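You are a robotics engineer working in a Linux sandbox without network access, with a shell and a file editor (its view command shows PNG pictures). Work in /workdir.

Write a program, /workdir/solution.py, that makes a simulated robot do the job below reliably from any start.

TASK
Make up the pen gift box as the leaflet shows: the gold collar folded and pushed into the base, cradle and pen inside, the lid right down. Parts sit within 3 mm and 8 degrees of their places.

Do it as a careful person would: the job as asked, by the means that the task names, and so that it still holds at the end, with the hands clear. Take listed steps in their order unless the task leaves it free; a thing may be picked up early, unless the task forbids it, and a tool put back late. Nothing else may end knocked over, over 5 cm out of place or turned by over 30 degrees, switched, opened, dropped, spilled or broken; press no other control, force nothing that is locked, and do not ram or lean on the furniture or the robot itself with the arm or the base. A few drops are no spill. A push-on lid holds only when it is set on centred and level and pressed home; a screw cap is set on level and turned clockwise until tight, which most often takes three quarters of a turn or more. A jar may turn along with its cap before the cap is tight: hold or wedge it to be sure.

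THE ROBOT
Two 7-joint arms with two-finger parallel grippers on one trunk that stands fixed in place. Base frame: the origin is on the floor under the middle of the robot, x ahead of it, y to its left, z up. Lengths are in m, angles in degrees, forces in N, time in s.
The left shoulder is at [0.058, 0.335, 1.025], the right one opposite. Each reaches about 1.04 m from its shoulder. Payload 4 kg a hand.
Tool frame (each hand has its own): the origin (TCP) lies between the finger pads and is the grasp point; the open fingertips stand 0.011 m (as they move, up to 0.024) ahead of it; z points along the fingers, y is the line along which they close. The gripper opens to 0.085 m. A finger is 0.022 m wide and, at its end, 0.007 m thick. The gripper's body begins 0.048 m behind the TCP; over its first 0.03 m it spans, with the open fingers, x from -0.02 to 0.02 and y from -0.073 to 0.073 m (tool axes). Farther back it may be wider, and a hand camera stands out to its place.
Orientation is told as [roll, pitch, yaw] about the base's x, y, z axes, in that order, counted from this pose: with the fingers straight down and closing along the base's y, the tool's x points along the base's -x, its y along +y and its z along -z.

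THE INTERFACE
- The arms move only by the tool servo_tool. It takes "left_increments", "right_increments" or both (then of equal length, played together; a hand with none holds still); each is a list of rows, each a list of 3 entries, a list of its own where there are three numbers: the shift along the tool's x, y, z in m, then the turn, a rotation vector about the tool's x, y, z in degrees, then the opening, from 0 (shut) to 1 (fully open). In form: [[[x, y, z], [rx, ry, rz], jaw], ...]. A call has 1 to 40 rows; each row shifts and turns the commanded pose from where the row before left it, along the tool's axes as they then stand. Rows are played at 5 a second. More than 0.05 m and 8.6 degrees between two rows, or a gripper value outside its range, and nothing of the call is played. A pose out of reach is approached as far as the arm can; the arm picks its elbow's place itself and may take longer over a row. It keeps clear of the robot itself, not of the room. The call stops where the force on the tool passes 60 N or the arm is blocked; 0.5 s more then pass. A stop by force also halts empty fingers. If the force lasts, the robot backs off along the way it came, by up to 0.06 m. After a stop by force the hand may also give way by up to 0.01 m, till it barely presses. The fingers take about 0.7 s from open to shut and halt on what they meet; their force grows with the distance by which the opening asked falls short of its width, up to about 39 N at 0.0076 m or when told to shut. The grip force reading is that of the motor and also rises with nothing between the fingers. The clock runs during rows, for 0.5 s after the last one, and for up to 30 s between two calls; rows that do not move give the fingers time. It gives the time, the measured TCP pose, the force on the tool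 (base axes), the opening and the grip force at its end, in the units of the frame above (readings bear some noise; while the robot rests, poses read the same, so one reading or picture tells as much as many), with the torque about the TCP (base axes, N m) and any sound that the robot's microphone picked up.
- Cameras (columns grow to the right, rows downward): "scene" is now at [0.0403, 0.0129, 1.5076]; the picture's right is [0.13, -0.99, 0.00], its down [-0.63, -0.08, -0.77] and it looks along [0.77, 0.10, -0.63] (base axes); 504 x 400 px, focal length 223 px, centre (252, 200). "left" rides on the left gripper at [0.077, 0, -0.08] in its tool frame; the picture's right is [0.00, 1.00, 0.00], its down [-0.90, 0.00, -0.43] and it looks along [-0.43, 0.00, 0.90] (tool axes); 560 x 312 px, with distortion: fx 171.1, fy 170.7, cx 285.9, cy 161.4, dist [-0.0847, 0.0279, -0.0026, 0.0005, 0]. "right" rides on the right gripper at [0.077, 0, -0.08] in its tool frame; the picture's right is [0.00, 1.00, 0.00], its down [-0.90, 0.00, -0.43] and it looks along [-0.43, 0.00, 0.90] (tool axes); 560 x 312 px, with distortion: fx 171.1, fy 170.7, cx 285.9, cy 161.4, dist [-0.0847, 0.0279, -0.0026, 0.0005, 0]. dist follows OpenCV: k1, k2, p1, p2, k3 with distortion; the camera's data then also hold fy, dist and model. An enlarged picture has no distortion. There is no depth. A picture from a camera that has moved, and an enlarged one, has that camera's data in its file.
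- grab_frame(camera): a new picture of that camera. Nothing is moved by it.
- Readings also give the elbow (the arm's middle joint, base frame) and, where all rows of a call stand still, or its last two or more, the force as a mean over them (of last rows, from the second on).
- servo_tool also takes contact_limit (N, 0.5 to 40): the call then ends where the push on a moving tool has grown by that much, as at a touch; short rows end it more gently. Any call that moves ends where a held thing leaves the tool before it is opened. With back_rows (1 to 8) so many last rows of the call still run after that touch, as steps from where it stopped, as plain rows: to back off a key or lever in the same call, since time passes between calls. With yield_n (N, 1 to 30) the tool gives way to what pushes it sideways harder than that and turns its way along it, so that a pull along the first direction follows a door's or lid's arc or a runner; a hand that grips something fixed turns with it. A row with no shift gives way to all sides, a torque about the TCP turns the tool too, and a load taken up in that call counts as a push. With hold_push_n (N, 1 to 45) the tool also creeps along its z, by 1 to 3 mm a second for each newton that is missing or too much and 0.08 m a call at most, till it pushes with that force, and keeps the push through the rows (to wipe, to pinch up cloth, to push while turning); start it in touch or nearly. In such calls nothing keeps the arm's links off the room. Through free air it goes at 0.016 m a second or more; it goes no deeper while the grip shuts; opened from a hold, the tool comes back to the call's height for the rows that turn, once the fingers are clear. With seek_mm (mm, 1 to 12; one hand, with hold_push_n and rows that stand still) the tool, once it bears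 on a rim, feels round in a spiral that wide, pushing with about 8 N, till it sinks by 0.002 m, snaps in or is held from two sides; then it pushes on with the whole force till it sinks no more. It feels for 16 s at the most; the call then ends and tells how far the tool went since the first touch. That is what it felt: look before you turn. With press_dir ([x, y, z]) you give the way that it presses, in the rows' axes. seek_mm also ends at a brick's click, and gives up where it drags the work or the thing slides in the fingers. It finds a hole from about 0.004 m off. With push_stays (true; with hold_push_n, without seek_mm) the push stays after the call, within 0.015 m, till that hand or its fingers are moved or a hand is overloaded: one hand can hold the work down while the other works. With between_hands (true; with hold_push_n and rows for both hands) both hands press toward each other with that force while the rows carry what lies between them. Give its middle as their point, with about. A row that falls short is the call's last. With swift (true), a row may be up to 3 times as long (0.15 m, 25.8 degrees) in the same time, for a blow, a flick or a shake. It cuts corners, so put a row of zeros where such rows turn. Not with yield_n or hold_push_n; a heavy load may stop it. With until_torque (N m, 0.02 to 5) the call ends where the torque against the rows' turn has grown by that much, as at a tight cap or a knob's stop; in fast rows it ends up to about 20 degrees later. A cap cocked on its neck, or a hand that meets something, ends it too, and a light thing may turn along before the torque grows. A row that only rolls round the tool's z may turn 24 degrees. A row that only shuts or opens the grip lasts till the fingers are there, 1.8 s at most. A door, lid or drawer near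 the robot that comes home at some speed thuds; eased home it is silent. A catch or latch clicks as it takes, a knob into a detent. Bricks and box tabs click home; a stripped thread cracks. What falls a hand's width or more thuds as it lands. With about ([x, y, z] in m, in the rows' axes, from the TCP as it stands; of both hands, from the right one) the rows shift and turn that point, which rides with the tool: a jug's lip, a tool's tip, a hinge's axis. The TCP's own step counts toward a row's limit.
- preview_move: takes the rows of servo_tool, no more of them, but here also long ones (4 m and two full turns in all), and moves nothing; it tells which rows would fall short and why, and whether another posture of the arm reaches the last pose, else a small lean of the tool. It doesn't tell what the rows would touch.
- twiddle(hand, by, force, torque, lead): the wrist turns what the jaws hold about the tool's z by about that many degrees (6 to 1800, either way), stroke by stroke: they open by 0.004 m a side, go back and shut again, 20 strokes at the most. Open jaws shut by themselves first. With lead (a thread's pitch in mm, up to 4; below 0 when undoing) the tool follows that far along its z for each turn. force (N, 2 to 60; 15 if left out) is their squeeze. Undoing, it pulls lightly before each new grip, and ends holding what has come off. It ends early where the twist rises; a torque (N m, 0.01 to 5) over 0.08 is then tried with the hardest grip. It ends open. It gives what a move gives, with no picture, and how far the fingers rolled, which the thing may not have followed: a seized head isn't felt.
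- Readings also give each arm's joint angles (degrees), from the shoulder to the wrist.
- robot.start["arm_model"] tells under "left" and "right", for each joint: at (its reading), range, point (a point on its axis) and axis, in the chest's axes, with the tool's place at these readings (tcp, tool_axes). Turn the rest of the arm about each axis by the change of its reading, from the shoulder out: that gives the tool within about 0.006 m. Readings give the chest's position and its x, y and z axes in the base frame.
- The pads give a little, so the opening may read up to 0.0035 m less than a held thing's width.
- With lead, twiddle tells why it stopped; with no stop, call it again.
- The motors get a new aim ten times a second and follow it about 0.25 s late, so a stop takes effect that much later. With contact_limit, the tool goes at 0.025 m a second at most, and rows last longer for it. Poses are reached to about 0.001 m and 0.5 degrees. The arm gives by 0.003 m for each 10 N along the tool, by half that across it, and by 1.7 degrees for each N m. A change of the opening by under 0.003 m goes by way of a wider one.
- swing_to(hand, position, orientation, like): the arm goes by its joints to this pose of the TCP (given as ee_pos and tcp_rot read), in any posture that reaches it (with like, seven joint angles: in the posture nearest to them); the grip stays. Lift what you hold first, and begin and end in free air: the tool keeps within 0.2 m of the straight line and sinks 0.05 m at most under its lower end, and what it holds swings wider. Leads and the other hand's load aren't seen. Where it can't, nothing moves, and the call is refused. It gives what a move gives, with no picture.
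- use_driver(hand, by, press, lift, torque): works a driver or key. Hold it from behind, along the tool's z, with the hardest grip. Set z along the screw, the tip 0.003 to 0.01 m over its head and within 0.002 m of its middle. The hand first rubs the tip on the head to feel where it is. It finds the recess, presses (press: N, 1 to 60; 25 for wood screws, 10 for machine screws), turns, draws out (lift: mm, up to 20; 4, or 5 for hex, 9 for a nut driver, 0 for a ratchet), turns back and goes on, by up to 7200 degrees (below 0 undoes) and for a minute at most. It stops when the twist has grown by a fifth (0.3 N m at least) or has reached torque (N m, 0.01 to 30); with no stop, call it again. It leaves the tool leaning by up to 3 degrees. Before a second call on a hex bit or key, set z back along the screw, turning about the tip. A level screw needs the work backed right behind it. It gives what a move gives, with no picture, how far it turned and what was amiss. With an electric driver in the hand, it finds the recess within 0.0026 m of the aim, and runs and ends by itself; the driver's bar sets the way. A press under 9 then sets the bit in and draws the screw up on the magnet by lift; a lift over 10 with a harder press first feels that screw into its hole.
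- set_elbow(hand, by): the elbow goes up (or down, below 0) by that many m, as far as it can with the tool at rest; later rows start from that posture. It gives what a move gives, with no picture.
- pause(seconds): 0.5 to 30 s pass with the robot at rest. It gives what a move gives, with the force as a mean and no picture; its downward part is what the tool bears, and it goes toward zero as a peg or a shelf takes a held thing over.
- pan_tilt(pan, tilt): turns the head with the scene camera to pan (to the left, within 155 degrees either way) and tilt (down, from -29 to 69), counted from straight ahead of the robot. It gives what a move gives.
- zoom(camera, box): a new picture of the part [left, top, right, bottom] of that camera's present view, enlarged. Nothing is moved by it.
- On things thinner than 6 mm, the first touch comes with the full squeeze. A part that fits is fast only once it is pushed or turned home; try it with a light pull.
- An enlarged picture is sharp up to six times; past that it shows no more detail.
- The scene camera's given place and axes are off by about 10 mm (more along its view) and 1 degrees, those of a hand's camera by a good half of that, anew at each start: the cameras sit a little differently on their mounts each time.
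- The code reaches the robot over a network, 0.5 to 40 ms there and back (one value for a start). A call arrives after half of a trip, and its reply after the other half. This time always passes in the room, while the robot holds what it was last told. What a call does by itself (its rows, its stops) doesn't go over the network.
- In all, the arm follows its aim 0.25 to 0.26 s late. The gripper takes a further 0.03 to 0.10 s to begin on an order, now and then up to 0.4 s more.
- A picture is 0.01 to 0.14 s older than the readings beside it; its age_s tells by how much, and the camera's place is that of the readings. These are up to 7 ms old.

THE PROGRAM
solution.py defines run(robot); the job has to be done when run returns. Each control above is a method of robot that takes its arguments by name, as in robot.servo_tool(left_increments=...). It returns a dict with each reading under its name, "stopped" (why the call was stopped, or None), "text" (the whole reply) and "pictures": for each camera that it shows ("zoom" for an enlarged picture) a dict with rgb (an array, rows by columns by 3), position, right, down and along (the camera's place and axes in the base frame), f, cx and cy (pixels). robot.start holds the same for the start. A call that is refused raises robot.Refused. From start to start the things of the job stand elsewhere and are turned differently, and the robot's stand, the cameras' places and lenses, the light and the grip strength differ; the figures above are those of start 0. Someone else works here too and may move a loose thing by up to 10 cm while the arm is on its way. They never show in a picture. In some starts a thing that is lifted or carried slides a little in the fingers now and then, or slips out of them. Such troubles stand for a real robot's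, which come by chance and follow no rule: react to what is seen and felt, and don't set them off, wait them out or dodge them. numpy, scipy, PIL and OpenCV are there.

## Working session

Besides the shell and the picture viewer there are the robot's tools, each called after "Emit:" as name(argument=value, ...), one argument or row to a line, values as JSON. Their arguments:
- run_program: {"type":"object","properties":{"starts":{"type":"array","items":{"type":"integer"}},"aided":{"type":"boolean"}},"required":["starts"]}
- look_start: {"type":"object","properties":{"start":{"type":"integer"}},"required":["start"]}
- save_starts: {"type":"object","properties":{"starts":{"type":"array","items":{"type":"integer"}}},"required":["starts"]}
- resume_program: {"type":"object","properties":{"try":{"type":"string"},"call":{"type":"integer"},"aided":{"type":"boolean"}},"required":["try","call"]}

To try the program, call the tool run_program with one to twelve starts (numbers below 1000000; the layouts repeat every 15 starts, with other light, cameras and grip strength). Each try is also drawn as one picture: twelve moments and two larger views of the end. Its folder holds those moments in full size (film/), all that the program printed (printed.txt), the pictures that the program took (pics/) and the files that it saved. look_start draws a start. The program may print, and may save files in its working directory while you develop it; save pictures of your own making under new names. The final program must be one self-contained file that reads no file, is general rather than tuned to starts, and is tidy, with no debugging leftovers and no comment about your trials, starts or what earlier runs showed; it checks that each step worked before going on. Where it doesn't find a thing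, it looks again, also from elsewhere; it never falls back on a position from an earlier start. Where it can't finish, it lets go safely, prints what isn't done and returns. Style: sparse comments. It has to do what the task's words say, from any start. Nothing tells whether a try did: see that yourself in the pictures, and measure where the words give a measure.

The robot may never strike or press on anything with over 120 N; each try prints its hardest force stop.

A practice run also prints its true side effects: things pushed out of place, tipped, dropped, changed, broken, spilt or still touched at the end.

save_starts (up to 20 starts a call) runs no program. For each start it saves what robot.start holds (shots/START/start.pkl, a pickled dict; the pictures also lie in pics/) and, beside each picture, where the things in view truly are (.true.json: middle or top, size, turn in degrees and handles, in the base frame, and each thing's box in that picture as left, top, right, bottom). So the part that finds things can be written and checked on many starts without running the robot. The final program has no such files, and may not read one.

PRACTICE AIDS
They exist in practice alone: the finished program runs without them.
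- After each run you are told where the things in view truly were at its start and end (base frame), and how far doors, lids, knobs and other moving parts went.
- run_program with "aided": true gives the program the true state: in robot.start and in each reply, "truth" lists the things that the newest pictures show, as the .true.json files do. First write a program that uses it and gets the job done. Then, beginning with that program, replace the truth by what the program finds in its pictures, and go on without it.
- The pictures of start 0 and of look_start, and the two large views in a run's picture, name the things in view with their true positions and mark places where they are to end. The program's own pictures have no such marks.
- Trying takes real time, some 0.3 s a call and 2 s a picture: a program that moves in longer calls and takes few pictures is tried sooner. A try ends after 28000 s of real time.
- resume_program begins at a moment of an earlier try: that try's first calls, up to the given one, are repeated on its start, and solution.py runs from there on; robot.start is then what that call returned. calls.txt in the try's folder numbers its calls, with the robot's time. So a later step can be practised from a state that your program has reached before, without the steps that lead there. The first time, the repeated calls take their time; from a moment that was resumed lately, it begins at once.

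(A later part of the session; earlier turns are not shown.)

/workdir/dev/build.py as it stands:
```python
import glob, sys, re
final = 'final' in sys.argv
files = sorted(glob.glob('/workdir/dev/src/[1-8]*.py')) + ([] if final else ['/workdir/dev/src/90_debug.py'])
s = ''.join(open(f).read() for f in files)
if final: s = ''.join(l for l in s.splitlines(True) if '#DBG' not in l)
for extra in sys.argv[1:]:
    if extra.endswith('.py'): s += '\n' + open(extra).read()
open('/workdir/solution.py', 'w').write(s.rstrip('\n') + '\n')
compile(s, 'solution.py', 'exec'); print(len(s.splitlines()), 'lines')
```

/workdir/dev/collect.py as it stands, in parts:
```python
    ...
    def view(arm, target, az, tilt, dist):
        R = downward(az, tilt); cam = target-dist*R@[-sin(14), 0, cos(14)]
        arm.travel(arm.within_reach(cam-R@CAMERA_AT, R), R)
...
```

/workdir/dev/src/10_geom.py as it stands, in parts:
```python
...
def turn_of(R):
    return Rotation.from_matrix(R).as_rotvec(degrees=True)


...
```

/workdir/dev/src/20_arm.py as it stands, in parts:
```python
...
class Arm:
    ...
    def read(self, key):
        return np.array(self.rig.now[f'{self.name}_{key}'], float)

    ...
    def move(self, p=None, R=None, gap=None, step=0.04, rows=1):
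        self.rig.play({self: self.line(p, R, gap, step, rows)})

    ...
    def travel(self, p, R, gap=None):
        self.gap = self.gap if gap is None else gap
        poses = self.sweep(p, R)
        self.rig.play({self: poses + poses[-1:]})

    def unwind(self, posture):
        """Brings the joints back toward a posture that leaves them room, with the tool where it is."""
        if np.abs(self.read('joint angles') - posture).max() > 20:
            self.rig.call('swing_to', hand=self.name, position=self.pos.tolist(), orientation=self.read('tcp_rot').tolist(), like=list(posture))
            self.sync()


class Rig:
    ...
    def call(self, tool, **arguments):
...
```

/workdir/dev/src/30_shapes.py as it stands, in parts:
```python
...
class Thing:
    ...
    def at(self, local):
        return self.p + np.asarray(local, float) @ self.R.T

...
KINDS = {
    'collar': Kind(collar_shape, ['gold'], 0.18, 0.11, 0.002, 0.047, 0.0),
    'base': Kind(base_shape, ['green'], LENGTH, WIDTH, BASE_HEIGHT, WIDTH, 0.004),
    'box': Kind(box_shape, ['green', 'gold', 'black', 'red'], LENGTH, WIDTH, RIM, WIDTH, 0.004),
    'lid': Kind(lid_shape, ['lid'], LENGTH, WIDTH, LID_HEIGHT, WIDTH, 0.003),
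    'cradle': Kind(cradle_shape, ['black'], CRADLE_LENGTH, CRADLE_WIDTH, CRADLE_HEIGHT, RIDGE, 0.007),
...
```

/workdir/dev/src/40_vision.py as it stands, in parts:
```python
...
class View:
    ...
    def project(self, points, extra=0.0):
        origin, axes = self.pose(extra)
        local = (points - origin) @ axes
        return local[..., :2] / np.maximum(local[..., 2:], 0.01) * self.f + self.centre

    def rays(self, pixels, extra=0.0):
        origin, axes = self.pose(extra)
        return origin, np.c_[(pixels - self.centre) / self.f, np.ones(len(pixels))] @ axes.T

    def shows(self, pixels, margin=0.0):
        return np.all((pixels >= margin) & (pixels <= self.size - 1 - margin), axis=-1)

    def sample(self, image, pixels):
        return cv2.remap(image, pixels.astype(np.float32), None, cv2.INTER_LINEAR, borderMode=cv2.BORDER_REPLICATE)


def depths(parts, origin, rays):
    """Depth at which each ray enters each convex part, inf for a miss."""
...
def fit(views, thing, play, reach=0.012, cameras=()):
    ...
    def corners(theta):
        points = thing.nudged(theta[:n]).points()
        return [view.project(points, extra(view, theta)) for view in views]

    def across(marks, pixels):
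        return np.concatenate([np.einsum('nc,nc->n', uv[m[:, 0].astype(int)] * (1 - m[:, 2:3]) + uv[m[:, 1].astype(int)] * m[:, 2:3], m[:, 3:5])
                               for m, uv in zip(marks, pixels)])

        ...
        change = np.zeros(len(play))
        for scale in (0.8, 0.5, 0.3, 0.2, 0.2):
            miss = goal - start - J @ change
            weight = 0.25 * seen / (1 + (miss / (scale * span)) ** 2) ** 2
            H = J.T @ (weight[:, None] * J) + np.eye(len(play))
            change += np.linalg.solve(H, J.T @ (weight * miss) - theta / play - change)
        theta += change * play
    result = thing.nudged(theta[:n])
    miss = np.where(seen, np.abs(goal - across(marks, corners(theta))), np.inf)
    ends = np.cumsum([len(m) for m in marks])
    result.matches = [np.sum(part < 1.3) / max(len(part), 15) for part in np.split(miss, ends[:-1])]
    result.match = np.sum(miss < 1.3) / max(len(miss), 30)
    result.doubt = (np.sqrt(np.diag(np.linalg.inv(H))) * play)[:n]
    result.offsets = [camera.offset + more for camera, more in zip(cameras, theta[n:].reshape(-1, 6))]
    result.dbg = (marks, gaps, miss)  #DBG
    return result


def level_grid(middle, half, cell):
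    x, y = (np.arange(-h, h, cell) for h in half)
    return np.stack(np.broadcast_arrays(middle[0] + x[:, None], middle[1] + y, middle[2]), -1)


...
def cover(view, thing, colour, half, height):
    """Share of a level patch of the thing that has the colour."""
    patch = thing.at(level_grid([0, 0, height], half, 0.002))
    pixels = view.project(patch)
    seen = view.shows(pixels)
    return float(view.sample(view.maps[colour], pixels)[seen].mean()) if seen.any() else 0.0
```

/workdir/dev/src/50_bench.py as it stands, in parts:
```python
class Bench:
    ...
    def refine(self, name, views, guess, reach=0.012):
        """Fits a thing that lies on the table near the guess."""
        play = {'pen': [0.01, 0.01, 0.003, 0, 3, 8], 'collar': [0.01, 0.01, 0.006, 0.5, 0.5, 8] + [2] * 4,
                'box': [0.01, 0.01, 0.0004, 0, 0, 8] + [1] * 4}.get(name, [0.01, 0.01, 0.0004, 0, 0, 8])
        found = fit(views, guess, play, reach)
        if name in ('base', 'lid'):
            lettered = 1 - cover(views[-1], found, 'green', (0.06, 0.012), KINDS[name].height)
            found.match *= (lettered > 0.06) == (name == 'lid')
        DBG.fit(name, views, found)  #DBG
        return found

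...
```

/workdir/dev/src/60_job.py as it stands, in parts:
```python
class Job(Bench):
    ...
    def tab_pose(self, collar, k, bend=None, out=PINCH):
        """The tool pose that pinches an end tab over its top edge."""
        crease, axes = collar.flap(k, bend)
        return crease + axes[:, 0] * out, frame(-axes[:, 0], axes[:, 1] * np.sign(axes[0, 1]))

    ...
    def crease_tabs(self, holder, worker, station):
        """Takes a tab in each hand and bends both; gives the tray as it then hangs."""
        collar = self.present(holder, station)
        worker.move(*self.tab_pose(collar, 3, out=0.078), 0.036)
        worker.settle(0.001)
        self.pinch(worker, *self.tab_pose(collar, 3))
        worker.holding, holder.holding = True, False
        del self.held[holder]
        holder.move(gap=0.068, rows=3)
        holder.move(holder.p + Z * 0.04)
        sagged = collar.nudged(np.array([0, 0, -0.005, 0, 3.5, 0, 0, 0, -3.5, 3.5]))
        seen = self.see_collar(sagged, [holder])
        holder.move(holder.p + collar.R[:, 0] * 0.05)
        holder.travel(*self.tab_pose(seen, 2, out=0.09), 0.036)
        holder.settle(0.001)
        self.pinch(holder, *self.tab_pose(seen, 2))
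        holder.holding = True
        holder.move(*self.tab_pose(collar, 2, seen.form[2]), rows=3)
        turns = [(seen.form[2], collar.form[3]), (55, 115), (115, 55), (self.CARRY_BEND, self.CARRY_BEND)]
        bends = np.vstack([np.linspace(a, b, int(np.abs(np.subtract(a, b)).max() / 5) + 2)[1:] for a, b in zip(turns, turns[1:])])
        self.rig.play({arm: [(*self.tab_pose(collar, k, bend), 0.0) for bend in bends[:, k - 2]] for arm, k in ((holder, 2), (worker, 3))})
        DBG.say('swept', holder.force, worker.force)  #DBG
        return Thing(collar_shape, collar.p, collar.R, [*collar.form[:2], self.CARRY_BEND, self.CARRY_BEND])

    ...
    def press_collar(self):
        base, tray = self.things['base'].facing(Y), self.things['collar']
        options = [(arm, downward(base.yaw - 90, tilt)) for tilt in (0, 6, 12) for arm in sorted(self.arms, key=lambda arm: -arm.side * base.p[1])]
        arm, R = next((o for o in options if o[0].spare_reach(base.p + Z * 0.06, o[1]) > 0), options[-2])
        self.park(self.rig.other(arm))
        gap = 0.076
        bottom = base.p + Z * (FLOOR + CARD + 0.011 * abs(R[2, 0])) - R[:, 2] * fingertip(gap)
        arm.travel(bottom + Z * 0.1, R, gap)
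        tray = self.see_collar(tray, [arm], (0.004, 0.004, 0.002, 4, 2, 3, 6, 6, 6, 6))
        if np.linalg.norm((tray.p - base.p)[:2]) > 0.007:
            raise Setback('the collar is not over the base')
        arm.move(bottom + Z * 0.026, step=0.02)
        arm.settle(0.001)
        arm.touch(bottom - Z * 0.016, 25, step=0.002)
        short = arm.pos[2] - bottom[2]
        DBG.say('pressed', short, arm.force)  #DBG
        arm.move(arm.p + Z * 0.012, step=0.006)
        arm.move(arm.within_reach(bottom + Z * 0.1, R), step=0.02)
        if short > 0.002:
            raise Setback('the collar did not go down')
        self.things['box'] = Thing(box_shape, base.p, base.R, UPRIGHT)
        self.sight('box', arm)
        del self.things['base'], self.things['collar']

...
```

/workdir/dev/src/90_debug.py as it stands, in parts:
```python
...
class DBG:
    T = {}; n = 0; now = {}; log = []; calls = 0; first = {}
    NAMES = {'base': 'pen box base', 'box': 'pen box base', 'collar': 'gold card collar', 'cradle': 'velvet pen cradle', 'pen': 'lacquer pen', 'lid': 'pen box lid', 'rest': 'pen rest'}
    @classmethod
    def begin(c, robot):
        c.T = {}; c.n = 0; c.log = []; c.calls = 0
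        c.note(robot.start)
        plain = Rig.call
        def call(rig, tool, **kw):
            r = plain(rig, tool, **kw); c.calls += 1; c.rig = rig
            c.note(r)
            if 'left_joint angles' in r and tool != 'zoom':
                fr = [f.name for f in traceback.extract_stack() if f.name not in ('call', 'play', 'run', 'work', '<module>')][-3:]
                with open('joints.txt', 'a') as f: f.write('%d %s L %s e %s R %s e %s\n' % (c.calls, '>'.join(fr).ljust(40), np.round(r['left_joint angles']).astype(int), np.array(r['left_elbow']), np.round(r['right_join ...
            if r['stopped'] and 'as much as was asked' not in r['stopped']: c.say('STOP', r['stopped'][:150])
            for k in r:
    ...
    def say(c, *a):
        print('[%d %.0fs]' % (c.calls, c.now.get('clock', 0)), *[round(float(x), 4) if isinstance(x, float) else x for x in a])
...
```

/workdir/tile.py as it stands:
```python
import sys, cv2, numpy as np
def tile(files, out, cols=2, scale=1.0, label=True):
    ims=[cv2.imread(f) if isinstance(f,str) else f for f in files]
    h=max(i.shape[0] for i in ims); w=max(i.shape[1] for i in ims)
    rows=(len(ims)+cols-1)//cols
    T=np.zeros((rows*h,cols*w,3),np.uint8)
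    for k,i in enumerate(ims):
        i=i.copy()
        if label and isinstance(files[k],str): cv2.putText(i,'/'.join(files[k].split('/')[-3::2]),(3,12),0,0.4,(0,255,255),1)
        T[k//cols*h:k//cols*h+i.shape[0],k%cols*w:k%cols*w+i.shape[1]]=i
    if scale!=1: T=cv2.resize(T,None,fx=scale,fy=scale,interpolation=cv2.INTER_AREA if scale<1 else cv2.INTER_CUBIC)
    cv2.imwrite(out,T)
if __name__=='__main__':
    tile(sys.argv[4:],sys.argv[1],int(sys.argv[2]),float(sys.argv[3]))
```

Emit:
run_program(
  starts=[1],
  aided=true,
)

```text
start 1: the program ran to its end; ended at 221 s after 147 calls; force stops 0; side effects: none; picture: runs/016_start1/film.png
truly, at the start (base frame, m): pen box base middle [0.817, 0.106, 0.752], turned 122.0 degrees; gold card collar middle [0.658, 0.16, 0.753], turned -80.0 degrees; velvet pen cradle middle [0.771, 0.315, 0.751], turned -175.0 degrees; lacquer pen middle [0.764, -0.237, 0.746], turned -12.0 degrees; pen box lid middle [0.715, -0.032, 0.75], turned 177.0 degrees; pen rest middle [0.65, -0.2, 0.745], turned -90.0 degrees; gold card collar left wall middle [0.641, 0.258, 0.753], turned to -0.0 degrees (shut 90.0, open 0.0); gold card collar front wall middle [0.617, 0.153, 0.753], turned to -0.0 degrees (shut 90.0, open 0.0); gold card collar back wall middle [0.699, 0.168, 0.753], turned to -0.0 degrees (shut 90.0, open 0.0); gold card collar right wall middle [0.675, 0.063, 0.753], turned to -0.0 degrees (shut 90.0, open 0.0)
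truly, at the end (base frame, m): pen box base middle [0.573, -0.091, 0.752], turned 89.0 degrees; gold card collar middle [0.572, -0.085, 0.764], turned -90.0 degrees; velvet pen cradle middle [0.771, 0.315, 0.751], turned -175.0 degrees; lacquer pen middle [0.764, -0.237, 0.746], turned -12.0 degrees; pen box lid middle [0.715, -0.032, 0.75], turned 177.0 degrees; gold card collar right wall middle [0.572, -0.177, 0.776], turned to 55.3 degrees (shut 90.0, open 0.0); pen rest middle [0.65, -0.2, 0.745], turned -90.0 degrees
truly, parts that move: gold card collar left wall turns from 90 (shut) to 0 (open) degrees: -0 at the start, -5.6 to 96.3 on the way, 54.9 at the end; gold card collar front wall turns from 90 (shut) to 0 (open) degrees: -0 at the start, -1.1 to 60 on the way, 52.7 at the end; gold card collar back wall turns from 90 (shut) to 0 (open) degrees: -0 at the start, -0 to 58.7 on the way, 52 at the end; gold card collar right wall turns from 90 (shut) to 0 (open) degrees: -0 at the start, -4.6 to 61.5 on the way, 55.3 at the end
lar left [657.92 160.18 752.42] tilt [ 0.01 -0.08] [-0.  0.  0.  0.] m [1.] err [-0.1  0.2  0.2] yaw 0.3 walls {'l': 0, 'f': 0, 'b': 0, 'r': 0}
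[76 111s] grasp left width 0.0473 force 21.9 [0.4 0.7 0.4] [0.09 0.58 0.32]
[81 118s] #14 collar held left [601.3   -1.78 873.26] tilt [ 8.2  -0.02] [-4. -5. -7.  0.] m [0.98] err [ 0.3 -0.9  3. ] yaw -0.1 walls {'l': -6, 'f': 0, 'b': 0, 'r': 0}
[85 121s] #15 collar held left [599.86   1.76 882.99] tilt [ 0.5  -0.13] [-2. -2. -7.  0.] m [0.97] err [-0.1 -0.3  1.7] yaw -0.1 walls {'l': -6, 'f': 0, 'b': 0, 'r': 0}
[89 125s] #16 collar held left [600.86   0.03 883.18] tilt [0.19 0.1 ] [-1. -1. -6.  0.] m [0.96] err [-0.1  0.   0.9] yaw -0.2 walls {'l': -6, 'f': 0, 'b': 0, 'r': 0}
[96 133s] pinch right 0.0015 [ 0.2 -0.3  0.4] [-0.5  0.2  0.2]
[101 142s] #17 collar held left [600.64   0.1  883.14] tilt [-0.09 -0.36] [54. -0. -5.  0.] m [0.96] err [-0.4  0.1 -0.1] yaw -0.1 walls {'l': -5, 'f': 53, 'b': 0, 'r': -1}
[102 142s] #18 collar held left [600.63   0.14 883.01] tilt [-0.11 -0.23] [54.  0. -5.  0.] m [0.96] err [-0.4  0.1 -0.2] yaw -0.2 walls {'l': -5, 'f': 53, 'b': 0, 'r': -1}
[107 150s] pinch right 0.0016 [ 0.3 -0.6 -0.3] [-0.4  0.2 -0.2]
[112 159s] #19 collar held left [601.11   0.07 884.15] tilt [-0.57 -1.15] [53. 53. -4.  0.] m [0.99] err [0.1 0.1 0.9] yaw 0.1 walls {'l': -5, 'f': 53, 'b': 52, 'r': -1}
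[113 159s] #20 collar held left [601.12   0.13 884.15] tilt [-0.58 -1.26] [53. 53. -4.  0.] m [0.99] err [0.1 0.1 0.9] yaw 0.1 walls {'l': -5, 'f': 53, 'b': 52, 'r': -1}
[118 166s] pinch right 0.0017 [ 0.7 -0.4 -0.4] [-0.5 -0.2 -0.6]
[122 170s] #21 collar held left [601.19  -0.36 878.17] tilt [-4.73 -1.32] [53. 53. -2.  4.] m [0.97] err [ 0.2 -0.3  0.9] yaw -0.1 walls {'l': -1, 'f': 53, 'b': 52, 'r': -5}
[128 181s] pinch left 0.0017 [-0.1  0.  -0.4] [-0.2  0.1 -0.2]
[131 193s] swept [-1.7  1.9 -1. ] [ 2.  -1.4  0.2]
[135 196s] #22 collar held right [572.12 -88.14 825.3 ] tilt [ 0.66 -0.13] [53. 51. 61. 60.] m [0.99 0.44] err [0.1 0.9 0. ] yaw 0.2 walls {'l': 60, 'f': 53, 'b': 52, 'r': 60}
[136 196s] #23 base left [573.92 -90.31 740.2 ] tilt [-0. -0.]  m 0 err [-0.1  0.7  0.2] yaw -0.0
[137 196s] #24 base left [631.46 -30.11 740.43] tilt [ 0. -0.]  m 0 err [57.5 60.9  0.4] yaw -87.6
[137 196s] #25 base left [573.85 -90.41 740.42] tilt [0. 0.]  m 0 err [-0.1  0.6  0.4] yaw -0.0
collar: the base is not where it was
      at work:1274 > collar_step:1167 > fold_collar:1124 > sight:753
Not done: collar
[147 221s] end
```

```bash
cd /workdir && python3 tile.py /tmp/a.png 2 1 runs/016_start1/fit02{2_0,2_1,3_0,5_0}.jpg; sed -n '/take_blank/,$p' runs/016_start1/joints.txt | cut -c1-150 | grep -v "rest" | tail -42
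```

```text
93 crease_wall>settle>move                  L [  0  48 -38  71  22  65  55] e [0.37 0.34 1.31] R [-29  74 -27  89 -61  75  63] e [ 0.41 -0.53  1.15]
94 crease_wall>pinch>move                   L [  0  48 -38  71  22  65  55] e [0.37 0.34 1.31] R [-26  74 -29  91 -64  70  65] e [ 0.42 -0.51  1.14]
95 crease_wall>pinch>move                   L [  0  48 -38  71  22  65  55] e [0.37 0.34 1.31] R [-26  74 -29  91 -64  70  65] e [ 0.42 -0.51  1.14]
96 crease_wall>pinch>move                   L [  0  48 -38  71  22  65  55] e [0.37 0.34 1.31] R [-26  74 -29  91 -64  70  65] e [ 0.42 -0.51  1.14]
97 collar_step>fold_collar>crease_wall      L [  0  48 -38  71  22  65  55] e [0.37 0.34 1.31] R [-21  70 -22  90 -70  77   3] e [ 0.43 -0.48  1.17]
98 fold_collar>crease_wall>move             L [  0  48 -38  71  22  65  55] e [0.37 0.34 1.31] R [-21  70 -22  90 -70  77   4] e [ 0.42 -0.47  1.17]
99 fold_collar>crease_wall>move             L [  0  48 -38  71  22  65  55] e [0.37 0.34 1.31] R [-26  70 -19  88 -66  82   1] e [ 0.41 -0.5   1.17]
103 fold_collar>crease_wall>move             L [  0  48 -38  71  22  64  55] e [0.37 0.34 1.31] R [-24  79 -28  67 -59  81  48] e [ 0.43 -0.5   1.11]
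104 crease_wall>settle>move                  L [  0  48 -38  71  22  64  55] e [0.37 0.34 1.31] R [-24  79 -28  67 -59  80  48] e [ 0.44 -0.5   1.11]
105 crease_wall>pinch>move                   L [  0  48 -38  71  22  65  55] e [0.37 0.34 1.31] R [-21  79 -29  69 -62  75  49] e [ 0.44 -0.48  1.11]
106 crease_wall>pinch>move                   L [  0  48 -38  71  22  64  55] e [0.37 0.34 1.31] R [-21  79 -29  69 -62  75  49] e [ 0.44 -0.48  1.11]
107 crease_wall>pinch>move                   L [  0  48 -38  71  22  64  55] e [0.37 0.34 1.31] R [-21  79 -29  69 -62  75  49] e [ 0.44 -0.48  1.11]
108 collar_step>fold_collar>crease_wall      L [  0  48 -38  71  22  65  56] e [0.37 0.34 1.31] R [-25  78 -38  73 -55  69 107] e [ 0.43 -0.51  1.11]
109 fold_collar>crease_wall>move             L [  0  48 -38  71  22  64  55] e [0.37 0.34 1.31] R [-25  78 -38  73 -55  69 107] e [ 0.43 -0.51  1.11]
110 fold_collar>crease_wall>move             L [  0  48 -38  71  22  65  55] e [0.37 0.34 1.31] R [-29  78 -35  71 -53  76 105] e [ 0.41 -0.54  1.12]
114 fold_collar>crease_tabs>move             L [  0  48 -38  71  22  65  55] e [0.37 0.34 1.31] R [-28  75 -26  78 -59  80  55] e [ 0.41 -0.53  1.14]
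115 crease_tabs>settle>move                  L [  0  48 -38  71  22  64  55] e [0.37 0.34 1.31] R [-28  75 -26  77 -59  80  55] e [ 0.41 -0.53  1.13]
116 crease_tabs>pinch>move                   L [  0  48 -38  71  22  64  55] e [0.37 0.34 1.31] R [-25  75 -28  79 -61  76  56] e [ 0.43 -0.51  1.13]
117 crease_tabs>pinch>move                   L [  0  48 -38  71  22  65  55] e [0.37 0.34 1.31] R [-25  75 -28  79 -61  76  56] e [ 0.43 -0.51  1.13]
118 crease_tabs>pinch>move                   L [  0  48 -38  71  22  65  55] e [0.37 0.34 1.31] R [-25  75 -28  79 -61  76  56] e [ 0.43 -0.51  1.13]
119 fold_collar>crease_tabs>move             L [  0  48 -38  71  22  65  55] e [0.37 0.34 1.31] R [-25  75 -28  79 -61  76  56] e [ 0.43 -0.51  1.13]
120 fold_collar>crease_tabs>move             L [  0  46 -38  68  20  70  56] e [0.36 0.34 1.32] R [-25  75 -28  79 -61  76  56] e [ 0.43 -0.51  1.13]
123 fold_collar>crease_tabs>move             L [ -6  45 -39  71  20  69  61] e [0.35 0.37 1.33] R [-25  75 -28  79 -61  76  56] e [ 0.43 -0.51  1.13]
124 fold_collar>crease_tabs>travel           L [-39  92 -51  71 -36  72  44] e [0.38 0.6  1.01] R [-25  75 -28  79 -61  76  56] e [ 0.43 -0.51  1.13]
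125 crease_tabs>settle>move                  L [-39  92 -51  71 -35  72  44] e [0.38 0.6  1.01] R [-25  75 -28  79 -61  76  56] e [ 0.43 -0.51  1.13]
126 crease_tabs>pinch>move                   L [-35  92 -53  75 -38  65  46] e [0.4  0.58 1.01] R [-25  75 -28  79 -61  76  56] e [ 0.43 -0.51  1.13]
127 crease_tabs>pinch>move                   L [-35  92 -53  75 -38  65  46] e [0.4  0.58 1.01] R [-25  75 -28  79 -61  76  56] e [ 0.43 -0.51  1.13]
128 crease_tabs>pinch>move                   L [-35  92 -53  75 -38  65  46] e [0.4  0.58 1.01] R [-25  75 -28  79 -61  76  56] e [ 0.43 -0.51  1.13]
129 fold_collar>crease_tabs>move             L [-36  87 -52  78 -38  62  45] e [0.4  0.58 1.05] R [-25  75 -28  79 -61  76  56] e [ 0.43 -0.51  1.13]
130 collar_step>fold_collar>crease_tabs      L [ 27  46  -2  61   8  75 -31] e [0.34 0.2  1.32] R [  4  40  -4  83 -36  56  14] e [ 0.33 -0.32  1.35]
131 collar_step>fold_collar>crease_tabs      L [ -5  42 -23  81 -18  53   0] e [0.34 0.36 1.34] R [  7  40  -2  82 -34  57  10] e [ 0.33 -0.3   1.35]
132 collar_step>fold_collar>carry_tray       L [  6  47 -22  84 -18  42  -6] e [0.36 0.31 1.31] R [ -4  42  -4  91 -35  53  24] e [ 0.34 -0.36  1.34]
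138 _run_code>recover>touch                  L [  5  51 -22  86 -19  37  -4] e [0.38 0.3  1.29] R [ -4  42  -4  91 -35  53  24] e [ 0.34 -0.36  1.34]
139 recover>let_go>move                      L [  5  51 -22  86 -19  37  -4] e [0.38 0.31 1.3 ] R [ -4  42  -4  91 -35  53  24] e [ 0.34 -0.36  1.34]
140 recover>let_go>move                      L [  5  51 -22  86 -19  37  -4] e [0.38 0.31 1.3 ] R [ -4  42  -4  91 -35  53  24] e [ 0.34 -0.36  1.34]
141 recover>let_go>move                      L [  6  45 -22  84 -18  44  -8] e [0.35 0.31 1.32] R [ -4  42  -4  91 -35  53  24] e [ 0.34 -0.36  1.34]
142 _run_code>recover>touch                  L [  6  45 -22  84 -18  44  -7] e [0.35 0.31 1.32] R [ -6  49  -6  93 -37  46  29] e [ 0.37 -0.36  1.3 ]
143 recover>let_go>move                      L [  6  45 -22  84 -18  44  -7] e [0.35 0.31 1.32] R [ -6  49  -6  93 -37  46  29] e [ 0.37 -0.36  1.3 ]
144 recover>let_go>move                      L [  6  45 -22  84 -18  44  -7] e [0.35 0.31 1.32] R [ -6  49  -6  93 -37  46  29] e [ 0.37 -0.36  1.3 ]
145 recover>let_go>move                      L [  6  45 -22  84 -18  44  -7] e [0.35 0.31 1.32] R [ -5  42  -5  91 -35  52  24] e [ 0.34 -0.36  1.34]
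146 _run_code>park>travel                    L [-28  18  -5  92   2  69  22] e [0.17 0.4  1.42] R [ -5  43  -5  91 -35  52  24] e [ 0.34 -0.36  1.34]
147 _run_code>park>travel                    L [-28  18  -5  92   2  69  22] e [0.17 0.39 1.42] R [-15  18  12  94  -4  68  28] e [ 0.19 -0.37  1.42]
```

View /tmp/a.png

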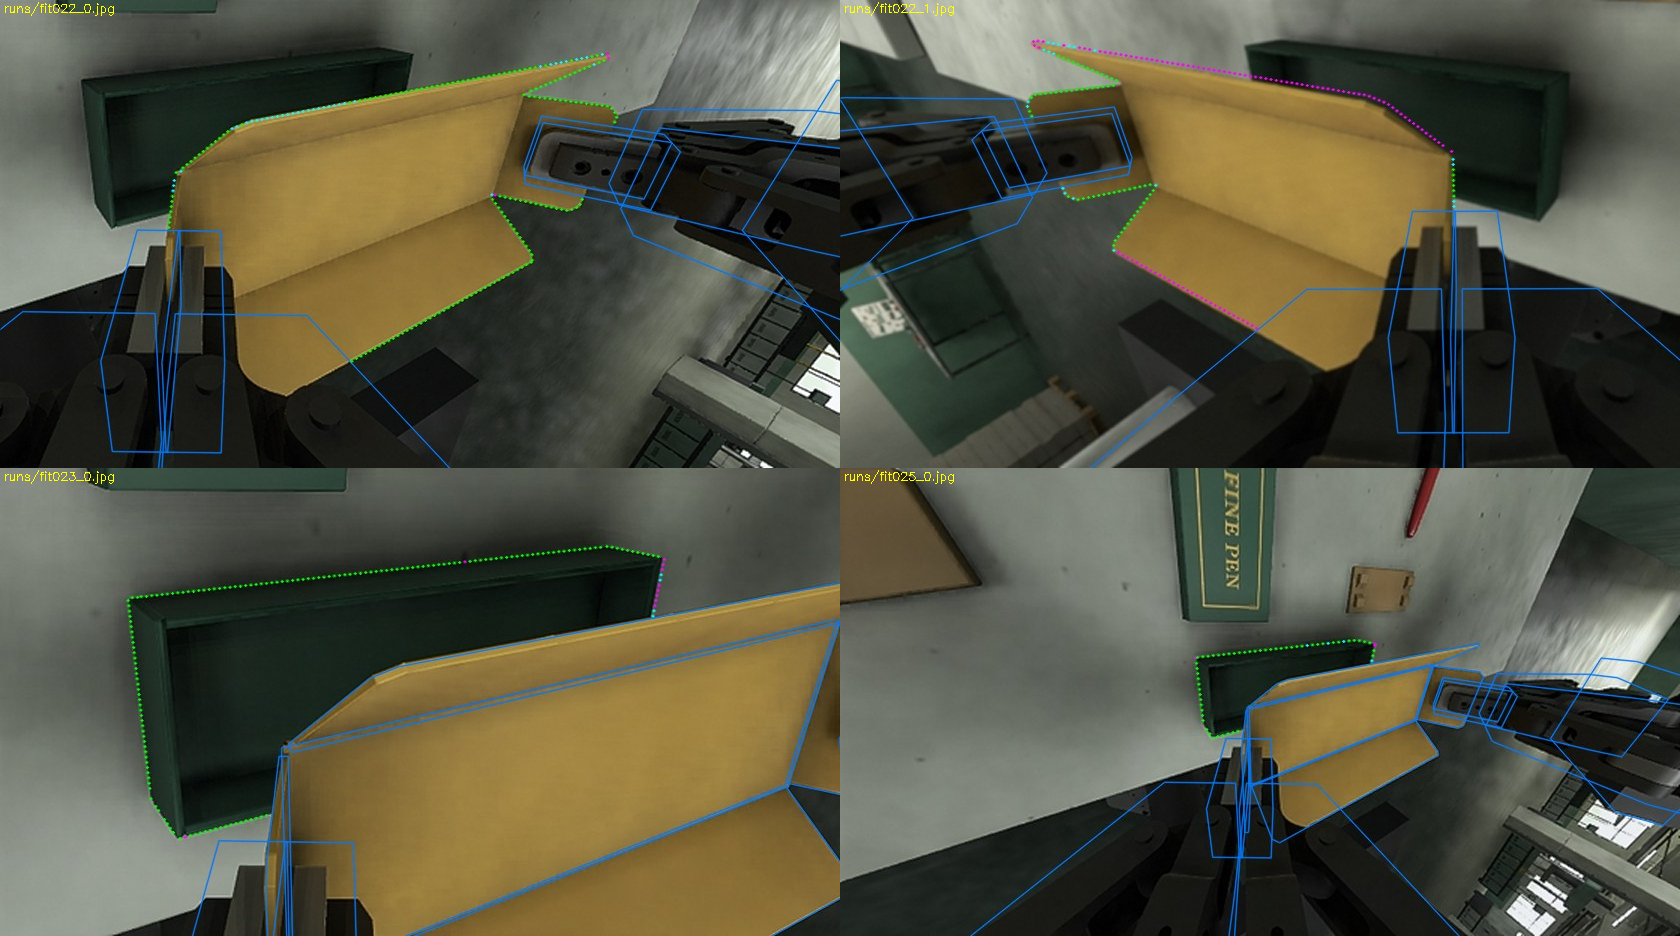

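```bash
cd /workdir && python3 - <<'E'
p='dev/src/40_vision.py'; s=open(p).read()
s=s.replace('''    """Share of a level patch of the thing that has the colour."""
    patch = thing.at(level_grid([0, 0, height], half, 0.002))
    pixels = view.project(patch)
    seen = view.shows(pixels)
    return float(view.sample(view.maps[colour], pixels)[seen].mean()) if seen.any() else 0.0
''','''    """Share of a level patch of the thing that has the colour; nan where the patch is hidden."""
    pixels = view.project(thing.at(level_grid([0, 0, height], half, 0.002))).reshape(-1, 2)
    seen = view.shows(pixels) & np.isinf(depths(view.in_the_way, *view.rays(pixels))).all(0)
    return float(view.sample(view.maps[colour], pixels[None, seen]).mean()) if seen.mean() > 0.5 else np.nan
''')
s=s.replace('''    miss = np.where(seen, np.abs(goal - across(marks, corners(theta))), np.inf)
    ends = np.cumsum([len(m) for m in marks])
    result.matches = [np.sum(part < 1.3) / max(len(part), 15) for part in np.split(miss, ends[:-1])]
    result.match = np.sum(miss < 1.3) / max(len(miss), 30)
''','''    counts = [len(m) for m in marks]
    slack = np.repeat([max(1.3, 0.0007 * view.f / np.linalg.norm(thing.p - view.origin)) for view in views], counts)
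    hits = seen & (np.abs(goal - across(marks, corners(theta))) < slack)
    result.matches = [part.sum() / max(len(part), 15) for part in np.split(hits, np.cumsum(counts)[:-1])]
    result.match = hits.sum() / max(len(hits), 30)
''')
s=s.replace("result.dbg = (marks, gaps, miss)","result.dbg = (marks, gaps, hits)")
open(p,'w').write(s)
p='dev/src/50_bench.py'; s=open(p).read()
s=s.replace('''            lettered = 1 - cover(views[-1], found, 'green', (0.06, 0.012), KINDS[name].height)
            found.match *= (lettered > 0.06) == (name == 'lid')
''','''            plain = cover(views[-1], found, 'green', (0.06, 0.012), KINDS[name].height)
            if (plain > 0.94 and name == 'lid') or (plain < 0.94 and name == 'base'):
                found.match = 0.0
''')
open(p,'w').write(s)
p='dev/src/20_arm.py'; s=open(p).read()
s=s.replace('''    def unwind(self''','''    def raise_elbow(self, height):
        if self.read('elbow')[2] < height - 0.02:
            self.rig.call('set_elbow', hand=self.name, by=float(height - self.read('elbow')[2]))

    def unwind(self''')
open(p,'w').write(s)
p='dev/src/60_job.py'; s=open(p).read()
s=s.replace('''        holder.travel(*self.tab_pose(seen, 2, out=0.09), 0.036)
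''','''        holder.travel(*self.tab_pose(seen, 2, out=0.09), 0.036)
        holder.raise_elbow(self.table + 0.4)
''')
open(p,'w').write(s)
E
python3 dev/build.py
```

```text
1370 lines
```

Emit:
run_program(
  starts=[1],
  aided=true,
)

```text
start 1: the program ran to its end; ended at 234 s after 153 calls; force stops 0; side effects: none; picture: runs/017_start1/film.png
truly, at the start (base frame, m): pen box base middle [0.817, 0.106, 0.752], turned 122.0 degrees; gold card collar middle [0.658, 0.16, 0.753], turned -80.0 degrees; velvet pen cradle middle [0.771, 0.315, 0.751], turned -175.0 degrees; lacquer pen middle [0.764, -0.237, 0.746], turned -12.0 degrees; pen box lid middle [0.715, -0.032, 0.75], turned 177.0 degrees; pen rest middle [0.65, -0.2, 0.745], turned -90.0 degrees; gold card collar left wall middle [0.641, 0.258, 0.753], turned to -0.0 degrees (shut 90.0, open 0.0); gold card collar front wall middle [0.617, 0.153, 0.753], turned to -0.0 degrees (shut 90.0, open 0.0); gold card collar back wall middle [0.699, 0.168, 0.753], turned to -0.0 degrees (shut 90.0, open 0.0); gold card collar right wall middle [0.675, 0.063, 0.753], turned to -0.0 degrees (shut 90.0, open 0.0)
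truly, at the end (base frame, m): pen box base middle [0.574, -0.084, 0.752], turned 90.0 degrees; gold card collar middle [0.574, -0.084, 0.744], turned -90.0 degrees; velvet pen cradle middle [0.771, 0.315, 0.751], turned -175.0 degrees; lacquer pen middle [0.764, -0.237, 0.746], turned -12.0 degrees; pen box lid middle [0.715, -0.032, 0.75], turned 177.0 degrees; gold card collar right wall middle [0.574, -0.167, 0.76], turned to 88.5 degrees (shut 90.0, open 0.0); pen rest middle [0.65, -0.2, 0.745], turned -90.0 degrees
truly, parts that move: gold card collar left wall turns from 90 (shut) to 0 (open) degrees: -0 at the start, -3.8 to 97 on the way, 88.1 at the end; gold card collar front wall turns from 90 (shut) to 0 (open) degrees: -0 at the start, -0 to 88.4 on the way, 88.4 at the end; gold card collar back wall turns from 90 (shut) to 0 (open) degrees: -0 at the start, -0 to 87.5 on the way, 87.5 at the end; gold card collar right wall turns from 90 (shut) to 0 (open) degrees: -0 at the start, -4.5 to 88.5 on the way, 88.5 at the end
t [ 0.08 -0.03] [-0. -0.  0.  0.] m [1.] err [-0.2  0.2 -0.2] yaw -0.1 walls {'l': 0, 'f': 0, 'b': 0, 'r': 0}
[75 109s] grasp left width 0.0478 force 22.4 [ 0.4  0.3 -0.2] [0.99 0.06 0.29]
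[80 117s] #14 collar held left [600.83  -2.28 880.1 ] tilt [3.43 0.28] [-0. -1. -4.  0.] m [0.97] err [-0.2 -0.3  0.9] yaw -0.3 walls {'l': -4, 'f': 0, 'b': 0, 'r': 0}
[84 120s] #15 collar held left [599.39   1.41 883.84] tilt [ 0.26 -0.3 ] [ 0. -0. -4.  0.] m [0.97] err [ 0.4 -0.6  0.6] yaw -0.3 walls {'l': -4, 'f': 0, 'b': 0, 'r': 0}
[88 125s] pinch right 0.0015 [ 0.4 -0.4 -0.1] [-0.3  0.8 -0.1]
[93 135s] #16 collar held left [599.49   1.23 883.9 ] tilt [-0.12 -0.47] [54. -0. -3.  0.] m [0.96] err [-0.5 -0.8 -0.4] yaw -0.3 walls {'l': -3, 'f': 53, 'b': 0, 'r': -1}
[94 135s] #17 collar held left [599.49   1.26 883.97] tilt [-0.11 -0.43] [54.  0. -3.  0.] m [0.97] err [-0.5 -0.7 -0.3] yaw -0.3 walls {'l': -3, 'f': 53, 'b': 0, 'r': -1}
[101 146s] pinch right 0.0017 [ 0.1 -0.2 -0.8] [ 0.3 -0.8 -0.6]
[106 156s] #18 collar held left [599.86   1.29 884.74] tilt [-0.6   0.19] [54. 54. -2.  0.] m [0.97] err [-0.1 -0.7  0.5] yaw 0.1 walls {'l': -3, 'f': 53, 'b': 53, 'r': -1}
[107 156s] #19 collar held left [599.88   1.28 884.77] tilt [-0.64  0.25] [54. 54. -2.  0.] m [0.97] err [-0.1 -0.7  0.5] yaw 0.2 walls {'l': -3, 'f': 53, 'b': 53, 'r': -1}
[113 166s] pinch right 0.0017 [ 0.   0.  -0.3] [-0.1  0.4  0. ]
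[117 169s] #20 collar held left [599.37   1.08 879.15] tilt [-4.88  0.24] [53. 53. -1.  4.] m [1.] err [-0.6 -0.9 -0.1] yaw 0.0 walls {'l': -1, 'f': 53, 'b': 53, 'r': -4}
[120 177s] NOTE left hand out of reach, approached as far as the arm can row 1
[125 184s] pinch left 0.0016 [ 0.5 -0.4 -0.3] [-0.4 -0.5 -0.5]
[128 196s] swept [-0.9  2.1 -0.4] [ 0.7 -3.   0.2]
[132 199s] #21 collar held right [573.99 -87.66 824.26] tilt [0.91 0.07] [53. 53. 60. 60.] m [0.97 0.88] err [-0.   1.3  0. ] yaw 0.1 walls {'l': 60, 'f': 53, 'b': 53, 'r': 61}
[133 199s] #22 base left [573.64 -88.77 740.  ] tilt [0. 0.]  m [0.96] err [-0.4  0.2 -0. ] yaw -0.5
[143 215s] #23 collar held right [573.64 -88.3  762.03] tilt [-0.04  0.22] [50. 53. 57. 55.] m [0.99] err [-0.4  0.7 -0.2] yaw -0.5 walls {'l': 56, 'f': 53, 'b': 53, 'r': 55}
[146 223s] MOVED gold card collar [0.574, -0.089, 0.763] -> [0.575, -0.088, 0.744] yaw -90.0 tilt 0 hand 0.02
[146 223s] pressed 0.0027 [1.1 0.2 4.6]
collar: the collar did not go down
      at work:1280 > collar_step:1174 > press_collar:1161
Not done: collar
[153 234s] end
```

```bash
cd /workdir && sed -n '/swept/,$p' runs/017_start1/printed.txt | cut -c1-230
```

```text
[128 196s] swept [-0.9  2.1 -0.4] [ 0.7 -3.   0.2]
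[132 199s] #21 collar held right [573.99 -87.66 824.26] tilt [0.91 0.07] [53. 53. 60. 60.] m [0.97 0.88] err [-0.   1.3  0. ] yaw 0.1 walls {'l': 60, 'f': 53, 'b': 53, 'r': 61}
[133 199s] #22 base left [573.64 -88.77 740.  ] tilt [0. 0.]  m [0.96] err [-0.4  0.2 -0. ] yaw -0.5
[143 215s] #23 collar held right [573.64 -88.3  762.03] tilt [-0.04  0.22] [50. 53. 57. 55.] m [0.99] err [-0.4  0.7 -0.2] yaw -0.5 walls {'l': 56, 'f': 53, 'b': 53, 'r': 55}
[146 223s] MOVED gold card collar [0.574, -0.089, 0.763] -> [0.575, -0.088, 0.744] yaw -90.0 tilt 0 hand 0.02
[146 223s] pressed 0.0027 [1.1 0.2 4.6]
collar: the collar did not go down
      at work:1280 > collar_step:1174 > press_collar:1161
Not done: collar
[153 234s] end
```

```bash
cd /workdir && python3 - <<'E'
p='dev/src/60_job.py'; s=open(p).read()
s=s.replace("""        DBG.say('pressed', short, arm.force)  #DBG
        arm.move(arm.p + Z * 0.012, step=0.006)
""","""        DBG.say('pressed', short, arm.force, arm.width, (arm.pos-bottom)*1e3, turn_of(arm.axes @ R.T), DBG.where('base'))  #DBG
        arm.move(arm.p + Z * 0.012, step=0.006)
        DBG.say('lifted', arm.force, arm.width, (arm.pos-bottom)*1e3, DBG.where('base'))  #DBG
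""")
s=s.replace("if short > 0.002:","if short > 0.0045:")
open(p,'w').write(s)
p='dev/src/90_debug.py'; s=open(p).read()
s=s.replace("""    @classmethod
    def step(""","""    @classmethod
    def where(c, *names):
        return ' '.join('%s%s y%s t%s' % (n, o['centre'], o.get('yaw'), o.get('tilt')) for n in names for o in [c.T.get(c.NAMES[n])] if o)
    @classmethod
    def step(""")
open(p,'w').write(s)
p='dev/src/20_arm.py'; s=open(p).read()
open(p,'w').write(s)
E
python3 dev/build.py
```

```text
1374 lines
```

Emit:
run_program(
  starts=[1],
  aided=true,
)

```text
start 1: the program ran to its end; ended at 360 s after 247 calls; force stops 0; side effects: pb collar front is still touched; pb collar back is still touched; picture: runs/018_start1/film.png
truly, at the start (base frame, m): pen box base middle [0.817, 0.106, 0.752], turned 122.0 degrees; gold card collar middle [0.658, 0.16, 0.753], turned -80.0 degrees; velvet pen cradle middle [0.771, 0.315, 0.751], turned -175.0 degrees; lacquer pen middle [0.764, -0.237, 0.746], turned -12.0 degrees; pen box lid middle [0.715, -0.032, 0.75], turned 177.0 degrees; pen rest middle [0.65, -0.2, 0.745], turned -90.0 degrees; gold card collar left wall middle [0.641, 0.258, 0.753], turned to -0.0 degrees (shut 90.0, open 0.0); gold card collar front wall middle [0.617, 0.153, 0.753], turned to -0.0 degrees (shut 90.0, open 0.0); gold card collar back wall middle [0.699, 0.168, 0.753], turned to -0.0 degrees (shut 90.0, open 0.0); gold card collar right wall middle [0.675, 0.063, 0.753], turned to -0.0 degrees (shut 90.0, open 0.0)
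truly, at the end (base frame, m): pen box base middle [0.455, 0.502, 0.973], turned -180.0 degrees; gold card collar middle [0.452, 0.502, 0.965], turned 0.0 degrees; velvet pen cradle middle [0.457, 0.502, 0.976], turned -180.0 degrees; lacquer pen middle [0.764, -0.237, 0.746], turned -12.0 degrees; pen box lid middle [0.715, -0.032, 0.75], turned 177.0 degrees; gold card collar back wall middle [0.458, 0.527, 0.981], turned to 87.5 degrees (shut 90.0, open 0.0); gold card collar front wall middle [0.457, 0.476, 0.981], turned to 88.9 degrees (shut 90.0, open 0.0); gold card collar left wall middle [0.379, 0.501, 1.008], turned to 88.2 degrees (shut 90.0, open 0.0); gold card collar right wall middle [0.536, 0.501, 0.954], turned to 88.4 degrees (shut 90.0, open 0.0); pen rest middle [0.65, -0.2, 0.745], turned -90.0 degrees
truly, parts that move: gold card collar left wall turns from 90 (shut) to 0 (open) degrees: -0 at the start, -3.7 to 97 on the way, 88.2 at the end; gold card collar front wall turns from 90 (shut) to 0 (open) degrees: -0 at the start, -0 to 89.7 on the way, 88.9 at the end; gold card collar back wall turns from 90 (shut) to 0 (open) degrees: -0 at the start, -0.2 to 87.5 on the way, 87.5 at the end; gold card collar right wall turns from 90 (shut) to 0 (open) degrees: -0 at the start, -4.6 to 88.5 on the way, 88.4 at the end
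02
[224 317s] MOVED pen box base [0.453, 0.504, 0.971] -> [0.739, 0.304, 0.902] yaw 178.0 tilt 6 hand 0.02
[224 317s] MOVED gold card collar [0.45, 0.504, 0.963] -> [0.74, 0.304, 0.894] yaw -2.0 tilt 6 hand 0.03
[224 317s] MOVED velvet pen cradle [0.455, 0.505, 0.974] -> [0.739, 0.304, 0.905] yaw 178.0 tilt 6 hand 0.02
[226 318s] #55 box left [880.8  300.42 740.34] tilt [ 0. -0.] [88. 88. 88. 88.] m [0.27] err [ 141.8   -3.6 -149.7] yaw -89.9
[226 318s] #56 box left [600.   326.   740.35] tilt [0. 0.] [88. 88. 88. 88.] m 0 err [-139.    22.  -149.6] yaw -4.0
[226 318s] #57 box left [825.82 357.02 740.34] tilt [-0.  0.] [88. 88. 88. 88.] m [0.33] err [  86.8   53.  -149.7] yaw 2.1
[227 321s] MOVED pen box base [0.739, 0.304, 0.902] -> [0.452, 0.5, 0.973] yaw -180.0 tilt 19 hand 0.03
[227 321s] MOVED gold card collar [0.74, 0.304, 0.894] -> [0.449, 0.5, 0.966] yaw 0.0 tilt 19 hand 0.03
[227 321s] MOVED velvet pen cradle [0.739, 0.304, 0.905] -> [0.454, 0.5, 0.977] yaw 180.0 tilt 19 hand 0.02
[228 325s] MOVED pen box base [0.452, 0.5, 0.973] -> [0.743, 0.079, 0.905] yaw 160.0 tilt 6 hand 0.02
[228 325s] MOVED gold card collar [0.449, 0.5, 0.966] -> [0.744, 0.079, 0.897] yaw -20.0 tilt 6 hand 0.03
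[228 325s] MOVED velvet pen cradle [0.454, 0.5, 0.977] -> [0.744, 0.08, 0.908] yaw 160.0 tilt 6 hand 0.02
[230 326s] #58 box left [880.47  32.06 740.34] tilt [ 0. -0.] [88. 88. 88. 88.] m [0.25] err [ 137.5  -47.9 -151.7] yaw 89.5
[230 326s] #59 box left [845.94 102.4  740.34] tilt [ 0. -0.] [88. 88. 88. 88.] m [0.32] err [ 102.9   22.4 -151.7] yaw 2.1
[230 326s] #60 box left [600.   142.   740.35] tilt [0. 0.] [88. 88. 88. 88.] m 0 err [-143.    62.  -151.6] yaw 8.0
[231 330s] MOVED pen box base [0.743, 0.08, 0.904] -> [0.454, 0.502, 0.973] yaw -180.0 tilt 19 hand 0.03
[231 330s] MOVED gold card collar [0.744, 0.079, 0.896] -> [0.452, 0.502, 0.965] yaw 0.0 tilt 19 hand 0.03
[231 330s] MOVED velvet pen cradle [0.744, 0.08, 0.908] -> [0.456, 0.502, 0.976] yaw 180.0 tilt 19 hand 0.02
[238 340s] #61 box right [715.59 -32.16 740.35] tilt [-0. -0.] [88. 88. 88. 88.] m [0.33] err [ 260.6 -534.2 -220.6] yaw -2.4
[246 356s] #62 box right [990.   -24.   740.35] tilt [0. 0.] [88. 88. 88. 88.] m 0 err [ 535.  -526.  -220.6] yaw -90.0
[246 356s] #63 box right [715.42 -29.59 740.35] tilt [-0. -0.] [88. 88. 88. 88.] m [0.19] err [ 260.4 -531.6 -220.6] yaw 0.2
pen: the box is nowhere to be seen
      at work:1281 > pen_step:1236 > fetch:1181 > find:735
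Not done: pen
[247 360s] end
```

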